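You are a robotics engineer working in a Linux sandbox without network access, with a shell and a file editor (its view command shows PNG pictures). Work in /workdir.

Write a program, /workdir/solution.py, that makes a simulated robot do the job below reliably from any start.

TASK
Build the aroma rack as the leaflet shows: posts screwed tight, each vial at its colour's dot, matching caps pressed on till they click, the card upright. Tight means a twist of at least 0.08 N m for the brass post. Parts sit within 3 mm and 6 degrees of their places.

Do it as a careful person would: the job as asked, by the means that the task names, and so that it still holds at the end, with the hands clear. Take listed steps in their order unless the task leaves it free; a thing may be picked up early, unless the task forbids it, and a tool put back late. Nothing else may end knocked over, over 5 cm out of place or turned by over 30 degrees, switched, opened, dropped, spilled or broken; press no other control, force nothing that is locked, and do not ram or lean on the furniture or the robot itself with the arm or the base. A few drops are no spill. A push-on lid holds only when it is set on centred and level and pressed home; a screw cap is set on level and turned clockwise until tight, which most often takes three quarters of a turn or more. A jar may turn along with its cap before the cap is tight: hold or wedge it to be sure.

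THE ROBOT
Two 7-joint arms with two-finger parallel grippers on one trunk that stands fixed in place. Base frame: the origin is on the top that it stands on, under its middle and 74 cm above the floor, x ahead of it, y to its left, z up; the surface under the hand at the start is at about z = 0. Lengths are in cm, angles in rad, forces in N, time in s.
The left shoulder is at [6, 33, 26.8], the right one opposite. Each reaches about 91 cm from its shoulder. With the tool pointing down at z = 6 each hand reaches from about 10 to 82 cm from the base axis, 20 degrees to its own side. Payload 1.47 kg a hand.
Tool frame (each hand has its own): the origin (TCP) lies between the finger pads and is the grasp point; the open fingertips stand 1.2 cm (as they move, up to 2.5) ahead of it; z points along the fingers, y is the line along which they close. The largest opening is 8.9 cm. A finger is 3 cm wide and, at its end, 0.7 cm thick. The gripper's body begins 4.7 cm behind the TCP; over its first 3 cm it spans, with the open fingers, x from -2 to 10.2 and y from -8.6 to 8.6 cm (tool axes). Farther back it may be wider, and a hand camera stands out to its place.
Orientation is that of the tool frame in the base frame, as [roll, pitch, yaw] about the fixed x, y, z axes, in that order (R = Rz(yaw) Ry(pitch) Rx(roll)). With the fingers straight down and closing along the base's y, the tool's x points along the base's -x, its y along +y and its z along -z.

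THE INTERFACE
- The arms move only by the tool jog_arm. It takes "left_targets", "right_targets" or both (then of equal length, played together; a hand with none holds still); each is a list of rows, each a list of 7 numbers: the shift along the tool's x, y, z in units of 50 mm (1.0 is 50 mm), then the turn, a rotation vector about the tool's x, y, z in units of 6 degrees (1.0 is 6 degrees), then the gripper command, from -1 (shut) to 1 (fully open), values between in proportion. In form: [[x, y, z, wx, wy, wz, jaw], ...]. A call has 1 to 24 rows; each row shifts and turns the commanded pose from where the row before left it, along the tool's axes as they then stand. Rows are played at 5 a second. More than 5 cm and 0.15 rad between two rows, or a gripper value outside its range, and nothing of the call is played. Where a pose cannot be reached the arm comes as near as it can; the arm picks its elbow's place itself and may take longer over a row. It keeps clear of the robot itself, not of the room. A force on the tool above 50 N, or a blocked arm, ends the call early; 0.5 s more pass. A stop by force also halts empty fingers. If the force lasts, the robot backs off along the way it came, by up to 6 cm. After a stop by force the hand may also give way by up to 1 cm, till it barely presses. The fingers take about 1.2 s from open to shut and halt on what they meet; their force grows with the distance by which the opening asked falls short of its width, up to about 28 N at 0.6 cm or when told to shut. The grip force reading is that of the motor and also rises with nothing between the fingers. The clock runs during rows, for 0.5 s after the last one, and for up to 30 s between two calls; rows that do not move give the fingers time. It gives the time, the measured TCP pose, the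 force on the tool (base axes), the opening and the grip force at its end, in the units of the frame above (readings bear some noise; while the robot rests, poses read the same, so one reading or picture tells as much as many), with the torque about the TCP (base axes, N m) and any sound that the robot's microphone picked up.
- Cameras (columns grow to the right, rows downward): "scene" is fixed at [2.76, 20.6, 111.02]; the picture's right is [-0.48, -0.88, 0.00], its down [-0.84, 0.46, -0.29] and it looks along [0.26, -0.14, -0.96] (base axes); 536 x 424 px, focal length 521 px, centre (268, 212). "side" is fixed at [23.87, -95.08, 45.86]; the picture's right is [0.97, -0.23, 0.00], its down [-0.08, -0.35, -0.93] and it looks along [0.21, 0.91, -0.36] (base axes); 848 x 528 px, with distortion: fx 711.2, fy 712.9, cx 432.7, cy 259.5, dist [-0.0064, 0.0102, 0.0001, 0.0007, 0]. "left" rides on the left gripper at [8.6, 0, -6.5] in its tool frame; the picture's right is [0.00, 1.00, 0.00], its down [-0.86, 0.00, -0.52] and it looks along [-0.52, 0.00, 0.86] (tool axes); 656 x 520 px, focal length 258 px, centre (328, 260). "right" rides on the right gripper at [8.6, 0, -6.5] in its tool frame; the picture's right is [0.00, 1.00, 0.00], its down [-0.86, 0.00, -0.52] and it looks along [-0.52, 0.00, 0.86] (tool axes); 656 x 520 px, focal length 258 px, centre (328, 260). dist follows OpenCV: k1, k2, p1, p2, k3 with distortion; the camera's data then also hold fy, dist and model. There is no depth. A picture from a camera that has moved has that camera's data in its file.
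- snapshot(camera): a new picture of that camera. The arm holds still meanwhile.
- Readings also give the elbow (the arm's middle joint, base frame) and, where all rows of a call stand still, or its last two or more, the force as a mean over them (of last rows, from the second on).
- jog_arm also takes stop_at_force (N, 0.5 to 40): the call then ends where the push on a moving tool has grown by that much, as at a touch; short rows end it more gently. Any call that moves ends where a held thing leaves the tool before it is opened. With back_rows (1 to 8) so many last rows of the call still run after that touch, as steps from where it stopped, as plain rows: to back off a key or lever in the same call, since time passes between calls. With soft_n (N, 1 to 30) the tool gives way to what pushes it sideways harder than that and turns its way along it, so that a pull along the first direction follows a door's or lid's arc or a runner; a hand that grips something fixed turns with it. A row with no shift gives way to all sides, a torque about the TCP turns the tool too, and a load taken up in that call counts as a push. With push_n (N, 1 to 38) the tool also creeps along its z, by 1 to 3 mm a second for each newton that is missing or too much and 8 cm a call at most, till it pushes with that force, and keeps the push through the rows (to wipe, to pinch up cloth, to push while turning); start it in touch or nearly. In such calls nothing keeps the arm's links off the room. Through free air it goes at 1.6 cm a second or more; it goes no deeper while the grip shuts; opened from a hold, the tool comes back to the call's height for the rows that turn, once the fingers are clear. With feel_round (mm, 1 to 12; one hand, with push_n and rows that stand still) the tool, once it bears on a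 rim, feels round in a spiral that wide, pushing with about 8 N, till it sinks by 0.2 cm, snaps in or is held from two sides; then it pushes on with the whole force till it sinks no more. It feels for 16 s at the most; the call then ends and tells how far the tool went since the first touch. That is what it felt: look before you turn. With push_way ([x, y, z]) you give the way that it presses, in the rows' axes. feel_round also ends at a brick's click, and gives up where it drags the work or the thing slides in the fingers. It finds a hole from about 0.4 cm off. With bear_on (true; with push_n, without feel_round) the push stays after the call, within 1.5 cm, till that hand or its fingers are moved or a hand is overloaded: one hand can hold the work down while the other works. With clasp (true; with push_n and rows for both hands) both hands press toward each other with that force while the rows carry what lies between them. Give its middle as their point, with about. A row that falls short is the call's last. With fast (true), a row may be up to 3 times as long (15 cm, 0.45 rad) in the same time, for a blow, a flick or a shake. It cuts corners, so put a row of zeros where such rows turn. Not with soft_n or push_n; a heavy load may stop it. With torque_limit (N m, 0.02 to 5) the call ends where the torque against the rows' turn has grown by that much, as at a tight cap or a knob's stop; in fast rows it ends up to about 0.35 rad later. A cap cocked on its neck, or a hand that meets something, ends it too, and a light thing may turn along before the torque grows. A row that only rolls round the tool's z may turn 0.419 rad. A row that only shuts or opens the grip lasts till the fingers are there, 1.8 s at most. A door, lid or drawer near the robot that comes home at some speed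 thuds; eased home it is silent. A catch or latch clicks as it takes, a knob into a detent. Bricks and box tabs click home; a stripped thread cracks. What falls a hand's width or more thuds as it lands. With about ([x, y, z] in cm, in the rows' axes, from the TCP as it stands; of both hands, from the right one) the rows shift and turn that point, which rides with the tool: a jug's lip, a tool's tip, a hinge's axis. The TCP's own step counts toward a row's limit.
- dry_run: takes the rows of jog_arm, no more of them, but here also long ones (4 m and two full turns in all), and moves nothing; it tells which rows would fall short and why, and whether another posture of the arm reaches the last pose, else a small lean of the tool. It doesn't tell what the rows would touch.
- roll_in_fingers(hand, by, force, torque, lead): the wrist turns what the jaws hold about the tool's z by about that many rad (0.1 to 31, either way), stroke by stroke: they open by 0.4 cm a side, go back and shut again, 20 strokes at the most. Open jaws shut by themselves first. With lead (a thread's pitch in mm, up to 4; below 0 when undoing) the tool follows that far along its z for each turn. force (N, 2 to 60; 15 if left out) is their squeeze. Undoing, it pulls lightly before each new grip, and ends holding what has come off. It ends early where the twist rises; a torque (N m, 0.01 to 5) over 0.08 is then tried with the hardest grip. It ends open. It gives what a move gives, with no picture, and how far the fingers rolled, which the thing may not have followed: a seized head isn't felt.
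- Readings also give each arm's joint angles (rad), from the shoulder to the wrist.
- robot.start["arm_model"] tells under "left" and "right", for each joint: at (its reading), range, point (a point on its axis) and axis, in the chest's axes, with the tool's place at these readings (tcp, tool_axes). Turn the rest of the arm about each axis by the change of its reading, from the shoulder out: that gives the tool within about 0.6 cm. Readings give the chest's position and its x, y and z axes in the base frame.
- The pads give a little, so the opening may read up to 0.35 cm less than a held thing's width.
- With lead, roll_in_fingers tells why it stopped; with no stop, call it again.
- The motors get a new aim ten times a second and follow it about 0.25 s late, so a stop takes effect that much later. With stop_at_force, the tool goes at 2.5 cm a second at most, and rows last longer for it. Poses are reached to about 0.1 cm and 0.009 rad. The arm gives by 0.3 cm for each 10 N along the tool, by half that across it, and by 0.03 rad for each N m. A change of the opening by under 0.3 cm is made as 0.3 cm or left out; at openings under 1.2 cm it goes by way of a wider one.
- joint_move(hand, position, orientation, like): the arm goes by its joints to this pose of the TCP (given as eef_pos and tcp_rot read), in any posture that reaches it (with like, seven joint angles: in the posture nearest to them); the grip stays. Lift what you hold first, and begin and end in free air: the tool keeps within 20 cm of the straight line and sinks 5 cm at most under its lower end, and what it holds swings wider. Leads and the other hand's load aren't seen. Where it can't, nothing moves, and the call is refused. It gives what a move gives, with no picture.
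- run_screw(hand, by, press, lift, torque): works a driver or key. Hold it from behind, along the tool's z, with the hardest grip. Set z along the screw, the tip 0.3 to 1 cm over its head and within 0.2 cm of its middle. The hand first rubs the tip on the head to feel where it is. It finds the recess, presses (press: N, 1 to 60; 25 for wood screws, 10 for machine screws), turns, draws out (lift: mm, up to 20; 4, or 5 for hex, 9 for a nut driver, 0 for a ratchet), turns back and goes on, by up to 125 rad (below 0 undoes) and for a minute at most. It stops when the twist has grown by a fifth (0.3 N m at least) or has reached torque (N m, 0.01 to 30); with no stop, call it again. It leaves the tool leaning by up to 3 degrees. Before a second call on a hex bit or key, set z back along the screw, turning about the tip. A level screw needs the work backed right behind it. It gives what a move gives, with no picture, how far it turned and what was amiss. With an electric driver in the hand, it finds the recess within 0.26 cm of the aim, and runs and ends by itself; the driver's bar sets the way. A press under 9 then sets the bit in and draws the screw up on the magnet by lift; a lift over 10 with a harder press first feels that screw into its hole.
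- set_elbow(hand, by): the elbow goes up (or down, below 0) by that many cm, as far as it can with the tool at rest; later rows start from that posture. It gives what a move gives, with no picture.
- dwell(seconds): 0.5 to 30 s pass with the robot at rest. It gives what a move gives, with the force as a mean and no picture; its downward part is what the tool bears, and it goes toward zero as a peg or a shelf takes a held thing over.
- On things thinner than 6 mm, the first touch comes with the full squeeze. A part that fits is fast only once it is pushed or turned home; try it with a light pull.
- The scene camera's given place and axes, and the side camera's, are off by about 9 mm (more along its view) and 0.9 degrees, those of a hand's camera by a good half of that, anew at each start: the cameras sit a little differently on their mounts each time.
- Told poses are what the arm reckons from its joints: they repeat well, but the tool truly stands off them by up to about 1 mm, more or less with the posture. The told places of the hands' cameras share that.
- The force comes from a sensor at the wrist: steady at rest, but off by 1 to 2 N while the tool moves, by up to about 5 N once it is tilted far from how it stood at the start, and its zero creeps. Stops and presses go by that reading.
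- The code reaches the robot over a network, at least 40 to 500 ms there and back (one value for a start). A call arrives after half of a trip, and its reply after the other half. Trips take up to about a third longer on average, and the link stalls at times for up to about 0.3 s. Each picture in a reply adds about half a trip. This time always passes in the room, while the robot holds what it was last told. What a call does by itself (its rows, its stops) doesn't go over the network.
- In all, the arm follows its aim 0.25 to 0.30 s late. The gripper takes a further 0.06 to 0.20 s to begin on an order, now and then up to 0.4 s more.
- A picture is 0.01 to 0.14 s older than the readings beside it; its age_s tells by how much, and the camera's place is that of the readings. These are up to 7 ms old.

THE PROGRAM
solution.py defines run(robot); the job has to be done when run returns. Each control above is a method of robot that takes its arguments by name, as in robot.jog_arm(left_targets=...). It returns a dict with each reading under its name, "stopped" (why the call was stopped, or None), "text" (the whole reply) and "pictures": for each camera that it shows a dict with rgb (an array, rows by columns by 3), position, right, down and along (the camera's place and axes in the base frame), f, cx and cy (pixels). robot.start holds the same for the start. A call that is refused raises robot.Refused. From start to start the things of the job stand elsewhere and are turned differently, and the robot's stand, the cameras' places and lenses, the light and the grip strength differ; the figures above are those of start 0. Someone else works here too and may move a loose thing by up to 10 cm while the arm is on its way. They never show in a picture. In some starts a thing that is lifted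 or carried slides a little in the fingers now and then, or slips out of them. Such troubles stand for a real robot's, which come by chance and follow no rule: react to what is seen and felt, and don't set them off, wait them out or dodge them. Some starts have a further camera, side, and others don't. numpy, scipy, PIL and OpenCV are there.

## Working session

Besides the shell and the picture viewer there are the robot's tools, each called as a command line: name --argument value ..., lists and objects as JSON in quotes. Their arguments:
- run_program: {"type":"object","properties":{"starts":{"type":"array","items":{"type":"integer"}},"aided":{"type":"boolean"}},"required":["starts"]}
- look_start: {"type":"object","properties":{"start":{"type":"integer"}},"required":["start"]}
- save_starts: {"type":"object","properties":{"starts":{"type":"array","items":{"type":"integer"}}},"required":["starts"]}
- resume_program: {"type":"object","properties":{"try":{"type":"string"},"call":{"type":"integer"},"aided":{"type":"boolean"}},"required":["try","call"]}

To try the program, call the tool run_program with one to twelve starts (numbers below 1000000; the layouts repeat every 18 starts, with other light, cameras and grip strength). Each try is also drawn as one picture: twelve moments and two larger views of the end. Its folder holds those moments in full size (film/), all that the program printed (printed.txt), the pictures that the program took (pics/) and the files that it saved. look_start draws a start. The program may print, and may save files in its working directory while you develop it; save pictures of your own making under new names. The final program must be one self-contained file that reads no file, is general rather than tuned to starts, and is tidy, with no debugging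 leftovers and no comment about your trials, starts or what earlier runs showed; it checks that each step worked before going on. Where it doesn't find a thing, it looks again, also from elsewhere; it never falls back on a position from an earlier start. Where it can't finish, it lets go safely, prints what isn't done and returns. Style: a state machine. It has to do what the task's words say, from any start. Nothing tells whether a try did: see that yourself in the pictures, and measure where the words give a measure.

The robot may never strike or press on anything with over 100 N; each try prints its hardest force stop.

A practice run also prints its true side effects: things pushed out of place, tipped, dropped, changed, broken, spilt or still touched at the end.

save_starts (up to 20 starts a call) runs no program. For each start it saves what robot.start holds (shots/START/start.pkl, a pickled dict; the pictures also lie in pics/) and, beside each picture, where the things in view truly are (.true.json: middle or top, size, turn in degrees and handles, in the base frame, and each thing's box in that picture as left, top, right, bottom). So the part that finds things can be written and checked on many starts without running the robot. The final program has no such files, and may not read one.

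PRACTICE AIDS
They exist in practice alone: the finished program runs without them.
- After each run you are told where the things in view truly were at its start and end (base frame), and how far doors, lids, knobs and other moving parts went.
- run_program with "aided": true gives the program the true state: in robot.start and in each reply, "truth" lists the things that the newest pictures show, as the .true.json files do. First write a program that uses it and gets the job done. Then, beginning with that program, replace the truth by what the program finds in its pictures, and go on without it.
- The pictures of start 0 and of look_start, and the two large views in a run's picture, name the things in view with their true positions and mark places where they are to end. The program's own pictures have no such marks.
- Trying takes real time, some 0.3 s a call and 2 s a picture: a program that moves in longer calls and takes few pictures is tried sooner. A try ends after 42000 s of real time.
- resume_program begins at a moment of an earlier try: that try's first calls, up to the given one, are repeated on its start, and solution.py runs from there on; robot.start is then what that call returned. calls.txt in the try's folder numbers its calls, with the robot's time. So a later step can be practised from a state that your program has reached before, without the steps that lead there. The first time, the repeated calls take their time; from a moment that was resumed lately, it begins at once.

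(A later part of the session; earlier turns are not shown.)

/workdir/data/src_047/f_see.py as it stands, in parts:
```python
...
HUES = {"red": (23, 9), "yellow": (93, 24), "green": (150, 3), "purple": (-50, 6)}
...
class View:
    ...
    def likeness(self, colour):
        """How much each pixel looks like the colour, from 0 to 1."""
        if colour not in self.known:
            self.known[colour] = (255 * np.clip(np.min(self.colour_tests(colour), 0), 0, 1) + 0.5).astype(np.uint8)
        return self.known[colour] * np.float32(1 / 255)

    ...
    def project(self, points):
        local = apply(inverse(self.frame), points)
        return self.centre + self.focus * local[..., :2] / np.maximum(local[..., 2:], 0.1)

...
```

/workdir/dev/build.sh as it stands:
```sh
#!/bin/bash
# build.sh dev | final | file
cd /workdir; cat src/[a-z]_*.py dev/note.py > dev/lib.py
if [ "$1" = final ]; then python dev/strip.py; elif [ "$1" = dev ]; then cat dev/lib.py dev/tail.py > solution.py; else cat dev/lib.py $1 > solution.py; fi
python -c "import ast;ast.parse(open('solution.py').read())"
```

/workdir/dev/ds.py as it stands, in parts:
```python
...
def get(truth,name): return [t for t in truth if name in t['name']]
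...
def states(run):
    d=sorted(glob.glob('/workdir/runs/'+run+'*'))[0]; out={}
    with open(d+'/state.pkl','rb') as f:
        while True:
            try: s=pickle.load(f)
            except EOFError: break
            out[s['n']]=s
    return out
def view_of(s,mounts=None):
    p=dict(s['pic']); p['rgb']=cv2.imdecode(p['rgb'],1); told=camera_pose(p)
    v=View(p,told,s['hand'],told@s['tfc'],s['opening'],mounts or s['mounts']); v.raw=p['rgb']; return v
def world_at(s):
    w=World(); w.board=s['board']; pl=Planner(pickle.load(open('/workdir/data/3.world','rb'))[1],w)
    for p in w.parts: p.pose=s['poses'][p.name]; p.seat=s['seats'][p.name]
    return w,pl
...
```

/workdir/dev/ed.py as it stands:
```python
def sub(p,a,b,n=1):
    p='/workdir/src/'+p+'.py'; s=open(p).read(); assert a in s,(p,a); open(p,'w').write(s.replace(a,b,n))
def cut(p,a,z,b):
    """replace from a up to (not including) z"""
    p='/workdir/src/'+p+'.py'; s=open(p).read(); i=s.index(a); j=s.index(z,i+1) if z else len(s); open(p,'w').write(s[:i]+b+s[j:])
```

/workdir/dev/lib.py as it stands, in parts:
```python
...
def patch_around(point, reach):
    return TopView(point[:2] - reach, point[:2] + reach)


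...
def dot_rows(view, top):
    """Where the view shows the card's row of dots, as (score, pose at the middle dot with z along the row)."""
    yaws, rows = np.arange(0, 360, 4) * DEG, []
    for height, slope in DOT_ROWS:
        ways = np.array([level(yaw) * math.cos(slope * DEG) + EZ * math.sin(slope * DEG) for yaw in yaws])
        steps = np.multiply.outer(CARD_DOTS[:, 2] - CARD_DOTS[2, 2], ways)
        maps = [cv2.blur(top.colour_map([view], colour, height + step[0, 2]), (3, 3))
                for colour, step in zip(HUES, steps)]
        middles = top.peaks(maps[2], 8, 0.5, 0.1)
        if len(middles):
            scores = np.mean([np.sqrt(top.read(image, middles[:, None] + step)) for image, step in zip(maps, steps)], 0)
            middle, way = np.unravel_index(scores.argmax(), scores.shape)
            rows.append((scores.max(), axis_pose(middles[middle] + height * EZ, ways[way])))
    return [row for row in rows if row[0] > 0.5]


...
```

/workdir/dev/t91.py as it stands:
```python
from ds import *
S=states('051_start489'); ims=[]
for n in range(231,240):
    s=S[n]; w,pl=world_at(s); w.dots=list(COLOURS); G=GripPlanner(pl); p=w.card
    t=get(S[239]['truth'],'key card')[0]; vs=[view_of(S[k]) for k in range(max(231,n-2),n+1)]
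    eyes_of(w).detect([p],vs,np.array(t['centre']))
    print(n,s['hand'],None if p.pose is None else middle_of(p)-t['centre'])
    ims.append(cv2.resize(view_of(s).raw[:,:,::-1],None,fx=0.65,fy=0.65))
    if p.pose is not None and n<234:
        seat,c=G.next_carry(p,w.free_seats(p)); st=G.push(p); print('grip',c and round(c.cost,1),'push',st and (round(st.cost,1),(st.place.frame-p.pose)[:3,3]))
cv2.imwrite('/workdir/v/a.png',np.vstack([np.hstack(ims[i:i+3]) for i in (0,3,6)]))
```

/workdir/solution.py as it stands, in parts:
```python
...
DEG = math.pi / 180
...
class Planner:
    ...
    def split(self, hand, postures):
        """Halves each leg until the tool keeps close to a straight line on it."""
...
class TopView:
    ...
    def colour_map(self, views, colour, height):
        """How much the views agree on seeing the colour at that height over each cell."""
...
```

View /workdir/v/a.png

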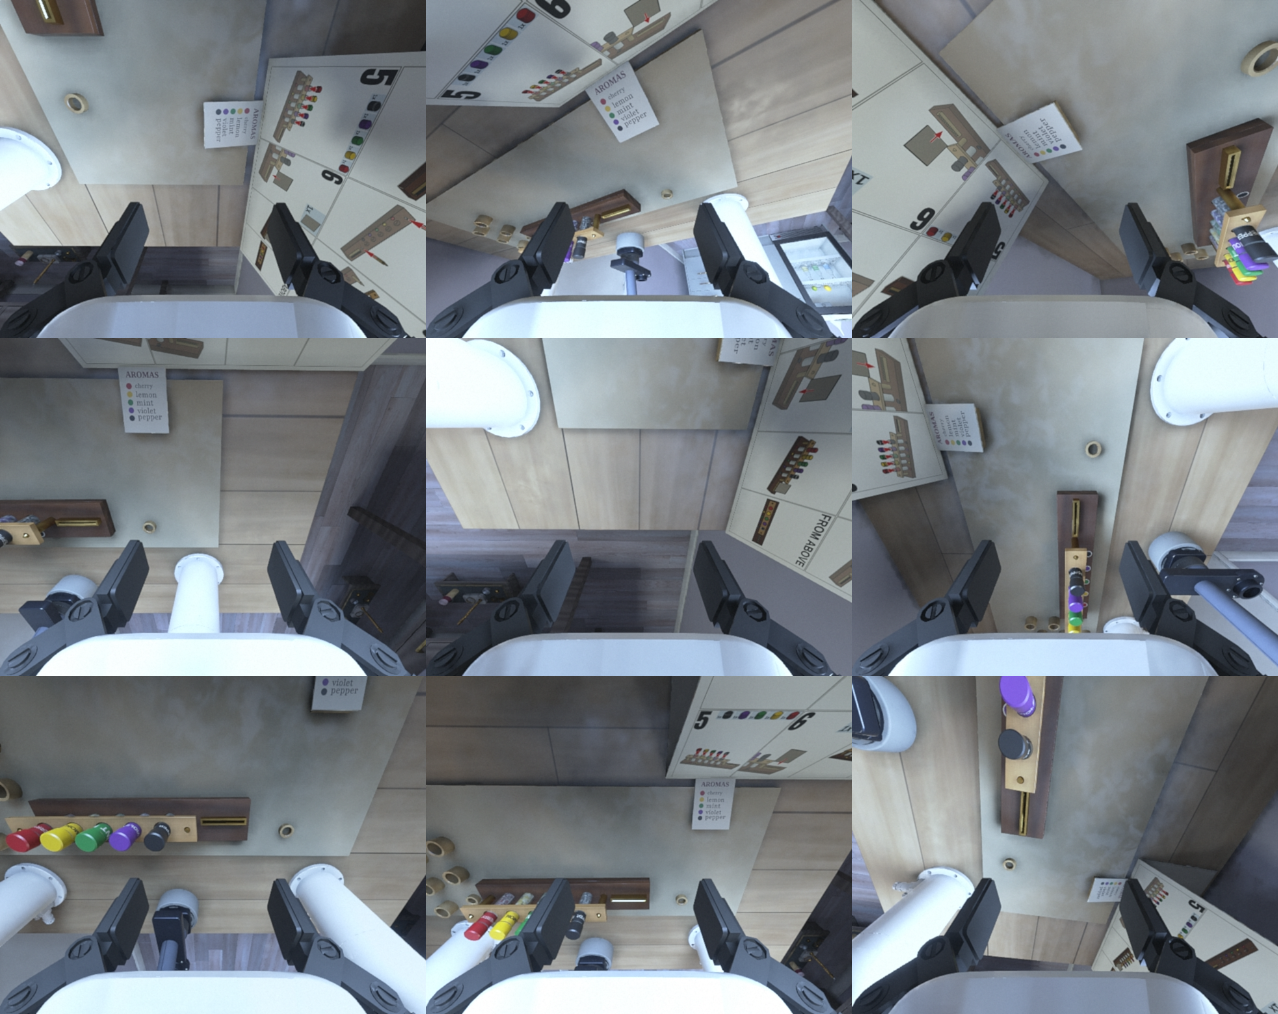

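```bash
cd /workdir; grep -n "HUES" src/*.py | cut -c1-150; awk '/def likeness/{f=1} /def read/{if(f)exit} f' src/f_see.py | head -40; cd dev; cat > t92.py <<'E'
from ds import *
S=states('051_start489'); ims=[]
t=get(S[239]['truth'],'key card')[0]; c=np.array(t['centre'])
for n in (231,232,233,234,238):
    s=S[n]; w,pl=world_at(s); v=view_of(s); top=patch_around(c,19)
    print(n,[(round(float(sc),2),np.round(r[:3,3],1).tolist()) for sc,r in dot_rows(v,top)])
    u=v.project(c); crop=lambda im:cv2.resize(cv2.getRectSubPix(im,(130,130),tuple(map(float,u))),None,fx=2,fy=2,interpolation=cv2.INTER_NEAREST)
    row=[crop(np.ascontiguousarray(v.raw[:,:,::-1]))]+[np.dstack([(crop(v.likeness(h).astype(np.float32))*255).astype(np.uint8)]*3) for h in HUES]
    ims.append(np.hstack(row))
cv2.imwrite('/workdir/v/a.png',np.vstack(ims))
E
python t92.py
```

```text
src/f_see.py:10:HUES = {"red": (23, 9), "yellow": (93, 24), "green": (150, 3), "purple": (-50, 6)}
src/f_see.py:68:        hue, least = HUES[colour]
src/g_find.py:258:                for colour, step in zip(HUES, steps)]
    def likeness(self, colour):
        """How much each pixel looks like the colour, from 0 to 1."""
        if colour not in self.known:
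            self.known[colour] = (255 * np.clip(np.min(self.colour_tests(colour), 0), 0, 1) + 0.5).astype(np.uint8)
        return self.known[colour] * np.float32(1 / 255)

    def colour_tests(self, colour):
        """Images that all reach 1 where a pixel has the colour."""
        light, a, b = cv2.split(self.lab / CHANNEL_WEIGHTS)
        warmth = self.warmth.astype(np.float32)
        if colour == "warm":
            return [warmth + 0.3]
        if colour == "brass":
            usual = np.median(warmth[::8, ::8][(self.clear > 0) & (b[::8, ::8] > np.percentile(b[::8, ::8], 30))])
            return [(warmth - usual - 0.12) / 0.3, (b - 1.3 * np.abs(a)) / 5]
        if colour == "speckled":
            return [np.sqrt(np.abs(cv2.cornerMinEigenVal(light, 7))) / 2 - 0.25]
        if colour == "black":
            return [(7 - b) / 4, (b + 14) / 4, (8 - np.abs(a)) / 4, (62 - light) / 15]
        hue, least = HUES[colour]
        cos, sin = math.cos(hue * DEG), math.sin(hue * DEG)
        return [(a * cos + b * sin - 1.5 * np.abs(b * cos - a * sin) - least) / 10]

    def project(self, points):
        local = apply(inverse(self.frame), points)
        return self.centre + self.focus * local[..., :2] / np.maximum(local[..., 2:], 0.1)

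    def shows(self, points, solids=(), border=4):
        pixels, eye = self.project(points), self.frame[:3, 3]
        shown = ((pixels > border) & (pixels < self.size - 1 - border)).all(-1)
        for solid in near_sight((*solids, *self.fingers), points[shown], eye) if shown.any() else ():
            shown[shown] = ~solid.hides(points[shown], eye)
        return shown

    @staticmethod
231 [(0.52, [55.9, -23.4, 0.3]), (0.54, [55.3, -23.2, 1.4]), (0.64, [54.1, -22.8, 3.4]), (0.57, [52.8, -22.4, 6.0])]
232 []
233 []
234 []
238 []
```

View /workdir/v/a.png

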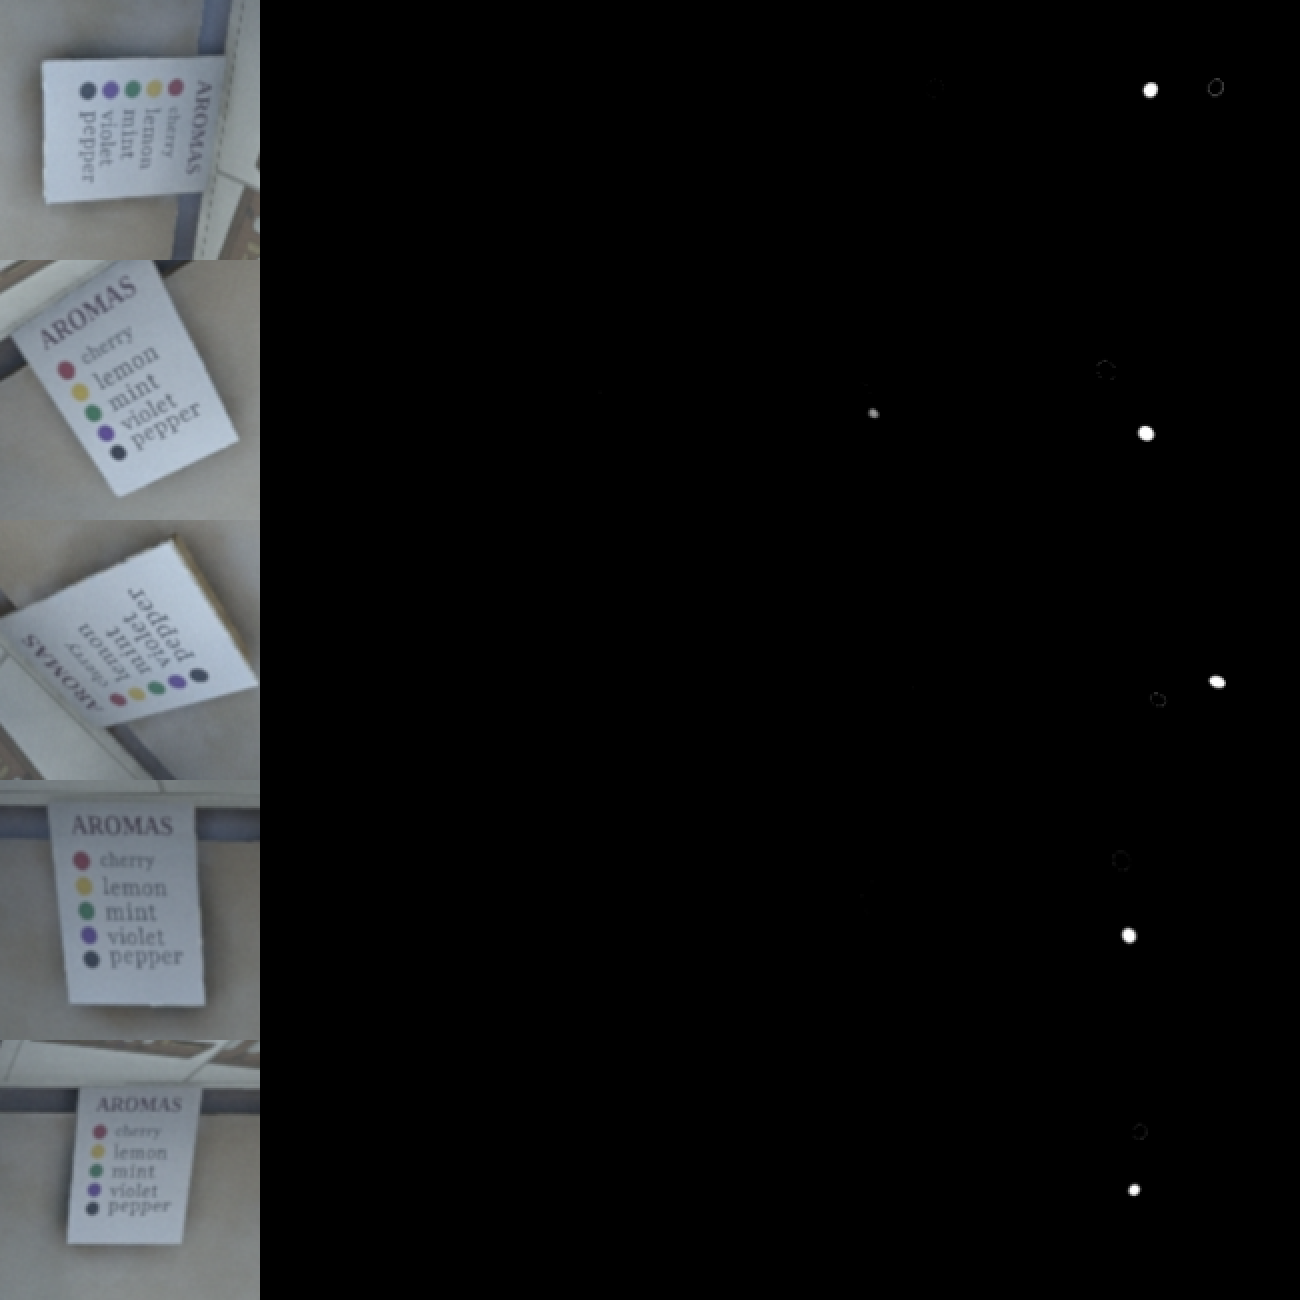

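```bash
cd /workdir/dev; cat > _e.py <<'E'
from ed import *
sub('f_see','''        hue, least = HUES[colour]
        cos, sin = math.cos(hue * DEG), math.sin(hue * DEG)
        return''','''        hue, least = HUES[colour.split()[0]]
        cos, sin = math.cos(hue * DEG), math.sin(hue * DEG)
        if colour.endswith("dot"):
            a, b = (channel - cv2.blur(channel, (25, 25)) for channel in (a, b))
            return [(a * cos + b * sin - np.abs(b * cos - a * sin) - 3) / 6]
        return''')
sub('f_see','''"""Images that all reach 1 where a pixel has the colour."""''','''"""Images that all reach 1 where a pixel has the colour; a dot's is judged against what is around it."""''')
sub('g_find','''top.colour_map([view], colour, height + step[0, 2])''','''top.colour_map([view], colour + " dot", height + step[0, 2])''')
E
python _e.py; cd ..; dev/build.sh dev; cp data/final_047.py solution.py; cd dev; sed -i "s/v.likeness(h)/v.likeness(h+' dot')/" t92.py; python t92.py | cut -c1-250; python t91.py; head -30 t80.py t81.py t82.py | cut -c1-200
```

```text
231 [(0.97, [43.9, -24.0, 0.3]), (0.96, [43.8, -23.7, 1.4]), (0.94, [54.1, -22.8, 3.4]), (0.89, [52.8, -22.4, 6.0]), (0.66, [51.0, -21.8, 9.0]), (0.51, [43.3, -23.1, 4.6]), (0.93, [43.5, -23.2, 3.6]), (0.53, [43.0, -22.6, 6.8]), (0.94, [43.2, -22.8, 
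232 [(0.93, [43.0, -23.0, 0.3]), (0.97, [43.5, -23.4, 1.4]), (0.99, [44.2, -24.3, 3.4]), (0.86, [45.2, -25.4, 6.0]), (0.6, [46.3, -26.5, 9.0]), (0.66, [51.8, -20.4, 4.6]), (0.71, [51.8, -19.6, 3.6]), (0.64, [51.8, -21.8, 6.8]), (0.57, [51.8, -21.0, 5
233 [(0.96, [44.5, -22.5, 0.3]), (0.88, [44.0, -23.2, 1.4]), (0.74, [43.0, -24.6, 3.4]), (0.53, [41.7, -26.2, 6.0]), (0.92, [42.8, -24.6, 3.6]), (0.84, [41.8, -26.1, 5.8])]
234 [(0.99, [43.8, -23.0, 0.3]), (0.98, [43.6, -23.4, 1.4]), (0.94, [43.5, -24.1, 3.4]), (0.81, [43.2, -25.4, 6.0]), (0.61, [42.8, -26.5, 9.0]), (0.84, [43.5, -24.3, 3.6]), (0.86, [43.2, -25.2, 5.8])]
238 [(0.91, [43.3, -24.3, 0.3]), (0.94, [43.6, -23.9, 1.4]), (0.92, [44.0, -23.1, 3.4]), (0.87, [44.5, -22.0, 6.0]), (0.69, [45.2, -21.0, 9.0]), (0.52, [54.7, -23.9, 12.5]), (0.51, [44.0, -23.0, 3.6]), (0.55, [44.5, -22.2, 5.8])]
231 right [ 0.09 -0.15 -0.15]
grip 1.0 push (np.float64(0.9), array([-0.01,  4.  ,  0.  ]))
232 right [ 0.07 -0.07  0.09]
grip 0.8 push (np.float64(0.8), array([ 0.01, -4.  ,  0.  ]))
233 right [ 0.09 -0.06  0.13]
grip 0.8 push (np.float64(0.8), array([-0.01,  4.  ,  0.  ]))
234 right [ 0.07 -0.05  0.12]
235 right [ 0.03 -0.1   0.25]
236 right [ 0.03 -0.    0.03]
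237 right [0.07 0.02 0.12]
238 right [0.1  0.   0.11]
239 right [ 0.11 -0.06  0.03]
==> t80.py <==
from ds import *
import re
for d in sorted(glob.glob('/workdir/runs/049*')):
    run=d.split('/')[-1]; S=states(run)
    for l in open(d+'/log.txt',errors='ignore'):
        m=re.search(r' p(\d+)\] DROP',l)
        if not m: continue
        p=int(m.group(1)); ps=(p+1,p+2)
        if ps[1] not in S: continue
        w,pl=world_at(S[ps[-1]]); V=[view_of(S[p]) for p in ps]; t=[t for p in ps for t in get(S[p]['truth'],'card')]
        if not t: print(run,ps,'unseen'); continue
        w.card.pose=None; c=np.array(t[0]['centre']); t0=time.time()
        f=find_card(V,w,patch_around(c,20))
        print(run[-3:],ps,t[0]['tilt'],None if f is None else (middle_of(w.card,f)-c,round(tilt(f)/DEG-t[0]['tilt'],1),round((heading(f[:3,0])/DEG-t[0]['yaw']+45)%90-45,1)),round(time.time()-t0,1))

==> t81.py <==
from ds import *
o=OUTLINES['dotted card']
for ps in ((353,354),(355,),(356,),(203,),(204,)):
    S=states('049_start482'); w,pl=world_at(S[ps[-1]]); V=[view_of(S[p]) for p in ps]; t=[t for p in ps for t in get(S[p]['truth'],'card')]
    slot=w.card_slots()[0]; H=w.things([w.card]); c=np.array(t[0]['centre'])
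    s,f=fit_card_in_slot(slot,V,H); print(ps,'slot',round(s,2),apply(f,4.5*EZ)-c,np.round(support(o,f,V,H),2))
    for x in symmetric(0,.7,1.4):
        for z in (0,1.18):
            g=fit(o,slot@pose((x,0,z)),V,doubt_of(0.3,0.05,0.02,0.02),hiders=H); print('   ',x,z,apply(g,4.5*EZ)-c,np.round(support(o,g,V,H),2))

==> t82.py <==
from ds import *
rng=np.random.default_rng(0); k=int(sys.argv[1])
for d in sorted(glob.glob('/workdir/runs/047*')+glob.glob('/workdir/runs/049*'))[k::2]:
    run=d.split('/')[-1]; S=states(run); N=sorted(S); done=0
    for n in rng.permutation(N[30:-1]):
        ps=(n,n+1)
        if any(S[p]['load'] for p in ps) or S[n]['poses']['base'] is None or S[n]['poses']['card'] is None: continue
        V=[view_of(S[p]) for p in ps]; c=apply(S[n]['poses']['card'],4.5*EZ)
        if any(v.shows(c[None],border=-30)[0] for v in V): continue
        w,pl=world_at(S[n+1]); w.card.pose=None
        r=find_fallen_card(V,w,TopView())
        if r: s,f=max(r,key=lambda x:x[0]); print(run[-3:],ps,round(s,2),middle_of(w.card,f),round(tilt(f)/DEG),'card',c,flush=True)
        done+=1
        if done>=6: break
    print(run,done)
```

```bash
cd /workdir; ls; ls dev | head -150; wc -l src/*.py; ls runs | tail -5
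```

```text
data
dev
pics
runs
shots
solution.py
src
start0
v
__pycache__
_a.txt
_b.txt
_e.py
_p.py
_tail.py
build.sh
bycall.py
crops.py
ds.py
ed.py
end.py
geo.py
grips.py
last.py
lib.py
log.sh
low.py
mk.py
mkres.py
mkres2.py
note.py
p10.py
p11.py
p12.py
p13.py
p14.py
p15.py
p16.py
p17.py
p2.py
p3.py
p4.py
p5.py
p6.py
p7.py
p8.py
p9.py
probe.py
slides.py
sol_021.py
strip.py
t1.py
t10.py
t11.py
t12.py
t13.py
t14.py
t15.py
t16.py
t17.py
t18.py
t19.py
t2.py
t20.py
t21.py
t22.py
t23.py
t24.py
t25.py
t26.py
t27.py
t28.py
t29.py
t3.py
t30.py
t31.py
t32.py
t33.py
t34.py
t35.py
t36.py
t37.py
t38.py
t39.py
t4.py
t40.py
t41.py
t42.py
t43.py
t44.py
t45.py
t46.py
t47.py
t48.py
t49.py
t5.py
t50.py
t51.py
t52.py
t53.py
t54.py
t55.py
t56.py
t57.py
t58.py
t59.py
t6.py
t60.py
t61.py
t62.py
t63.py
t64.py
t65.py
t66.py
t67.py
t7.py
t70.py
t71.py
t72.py
t73.py
t74.py
t75.py
t76.py
t77.py
t78.py
t79.py
t8.py
t80.py
t81.py
t82.py
t83.py
t84.py
t85.py
t86.py
t87.py
t88.py
t89.py
t9.py
t90.py
t91.py
t92.py
tail.py
tr.py
tro.sh
unused.py
viz.py
   132 src/a_head.py
   128 src/b_arm.py
   248 src/c_world.py
   181 src/d_plan.py
   141 src/e_body.py
   253 src/f_see.py
   488 src/g_find.py
   234 src/h_eyes.py
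   348 src/i_grip.py
   234 src/j_hands.py
   172 src/k_fit.py
   232 src/z_job.py
  2791 total
051_start480
051_start482
051_start486
051_start489
052_start482
```

```bash
cd /workdir/dev; cat t80.py; echo ------; cat t82.py; echo -----; cat build.sh; echo ----; cat p16.py; echo ----; cat tro.sh
```

```text
from ds import *
import re
for d in sorted(glob.glob('/workdir/runs/049*')):
    run=d.split('/')[-1]; S=states(run)
    for l in open(d+'/log.txt',errors='ignore'):
        m=re.search(r' p(\d+)\] DROP',l)
        if not m: continue
        p=int(m.group(1)); ps=(p+1,p+2)
        if ps[1] not in S: continue
        w,pl=world_at(S[ps[-1]]); V=[view_of(S[p]) for p in ps]; t=[t for p in ps for t in get(S[p]['truth'],'card')]
        if not t: print(run,ps,'unseen'); continue
        w.card.pose=None; c=np.array(t[0]['centre']); t0=time.time()
        f=find_card(V,w,patch_around(c,20))
        print(run[-3:],ps,t[0]['tilt'],None if f is None else (middle_of(w.card,f)-c,round(tilt(f)/DEG-t[0]['tilt'],1),round((heading(f[:3,0])/DEG-t[0]['yaw']+45)%90-45,1)),round(time.time()-t0,1))
------
from ds import *
rng=np.random.default_rng(0); k=int(sys.argv[1])
for d in sorted(glob.glob('/workdir/runs/047*')+glob.glob('/workdir/runs/049*'))[k::2]:
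    run=d.split('/')[-1]; S=states(run); N=sorted(S); done=0
    for n in rng.permutation(N[30:-1]):
        ps=(n,n+1)
        if any(S[p]['load'] for p in ps) or S[n]['poses']['base'] is None or S[n]['poses']['card'] is None: continue
        V=[view_of(S[p]) for p in ps]; c=apply(S[n]['poses']['card'],4.5*EZ)
        if any(v.shows(c[None],border=-30)[0] for v in V): continue
        w,pl=world_at(S[n+1]); w.card.pose=None
        r=find_fallen_card(V,w,TopView())
        if r: s,f=max(r,key=lambda x:x[0]); print(run[-3:],ps,round(s,2),middle_of(w.card,f),round(tilt(f)/DEG),'card',c,flush=True)
        done+=1
        if done>=6: break
    print(run,done)
-----
#!/bin/bash
# build.sh dev | final | file
cd /workdir; cat src/[a-z]_*.py dev/note.py > dev/lib.py
if [ "$1" = final ]; then python dev/strip.py; elif [ "$1" = dev ]; then cat dev/lib.py dev/tail.py > solution.py; else cat dev/lib.py $1 > solution.py; fi
python -c "import ast;ast.parse(open('solution.py').read())"
----

def drop_card(job, rng):
    w, body, hands, part = job.world, job.body, job.hands, job.world.card
    grips = hands.grips
    carry = grips.carry(part, [(0.0, part.pose)], SEAT_GRIPS['card'])
    part.seat, part.done = None, False
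    hands.approach(part, carry); hands.lift(); hand = carry.hand
    stand, slot = w.card_slots()
    for _ in range(30):
        share = rng.choice([0.0, rng.uniform(0, 0.25), rng.uniform(0, 1), rng.uniform(0, 1)])
        flip = flat_pose(0, 0, 0, math.pi * rng.integers(2))
        frame = flat_pose(*((1 - share) * stand + share * slot)[:3, 3] + (*rng.normal(0, 0.2 + 6 * min(share, 1 - share), 2), 0), heading(stand[:3, 0]) + share * rng.uniform(-1.5, 1.5)) @ flip
        frame = shifted(frame, EZ * (rng.uniform(4.2, 6.5) if share == 0 else rng.uniform(6, 10)))
        while grips.room_for(part, frame[None], 3.0)[0] < 2.6 and frame[2, 3] < 25: frame = shifted(frame, EZ)
        ways = grips.open_ways(part, [(0.0, frame)], carry.grip)
        if not ways: continue
        way = grips.best_way(hand, [x._replace(rise=0.1) for x in ways], carry.grip.opening)
        if way.cost < np.inf: break
    else:
        hands.put_back(); return
    body.reach(hand, way.tool, way.posture)
    body.jaw[hand] = 1.6
    toward = unit((slot - frame)[:3, 3] * (1, 1, 0)) if share else 0
    body.load[hand] = None
    part.last, part.pose = middle_of(part, frame), None
    body.move(hand, shifted(body.aim[hand], 4 * toward + 2.5 * EZ), speed=10, settle=3)
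    body.rest(2.0)
    note('DROP', f'{share:.2f}', frame[:3, 3], [(t['centre'], t['yaw'], t['tilt'], t['foot_top_z']) for t in body.robot._r.snapshot(camera='scene').get('truth', []) if 'card' in t['name']])

def run(robot):
    job = Job(Spy(robot)); TRUTH['eyes'] = job.eyes; w, body, hands = job.world, job.body, job.hands
    plain, drops, rng = job.insert, [0], np.random.default_rng(int(robot.start['right_eef_pos'][0] * 100))
    def insert():
        part, hand = job.part, hands.hand
        if part.kind == 'vial' and sum(not v.done for v in w.vials) == 1 and drops[0] < 3:
            drops[0] += 1
            spot = apply(w.board, (rng.uniform(-7, 3), rng.uniform(26, 31), 0))
            frame = axis_pose((*spot[:2], 6.0), EZ + 0.25 * level(rng.uniform(0, 6.3)))
            ways = hands.grips.open_ways(part, [(0.0, frame)], job.carry.grip)
            way = hands.grips.best_way(hand, [x._replace(rise=0.1) for x in ways], job.carry.grip.opening) if ways else None
            if way and way.cost < np.inf:
                body.reach(hand, way.tool, way.posture)
                part.pose = hands.held_pose()
                body.set_jaw(hand, 5.0); body.move(hand, shifted(body.aim[hand], 8 * EZ)); body.set_jaw(hand, 0.0); body.rest(2)
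                note('DROP vial', frame[:3, 3], [(apply(inverse(w.board), t['centre']), t['yaw'], t['tilt']) for t in body.robot._r.snapshot(camera='scene').get('truth', []) if NAMES[part.colour] in t['name']])
                body.load[hand] = None; part.last, part.pose = middle_of(part, frame), None
                raise Lost(part, 'has slipped out of the fingers')
        return plain()
    job.insert = insert
    job.run(); note('END')
    job.survey = job.choose
    for trial in range(4):
        if not all(p.done for p in w.parts): break
        job.tries.clear(); job.hemmed_in.clear(); job.hands.grips.avoid.clear(); job.hands.grips.failures.clear()
        try:
            drop_card(job, rng)
        except Trouble as trouble:
            note('HARNESS', trouble); job.part, job.trouble, job.failed = w.card, trouble, None; w.card.doubted = True; job.survey = job.recover
        job.run(); note('END', w.card.done); job.survey = job.choose
----
#!/bin/bash
for d in /workdir/runs/$1*; do echo "== $(basename $d)"; grep -aE "TROUBLE|doubt|visit|touched|REVISIT|PUSH|detect|guided|lowered \(\([^0]|lowered.*0\.[12]\)" $d/log.txt | grep -v "has slipped" | sed -e 's/np.float64//g; s/; the commanded.*//; s/was stopped: stopped[^:]*:/:/; s/  */ /g' | cut -c1-130 | head -${2:-14}; done
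```

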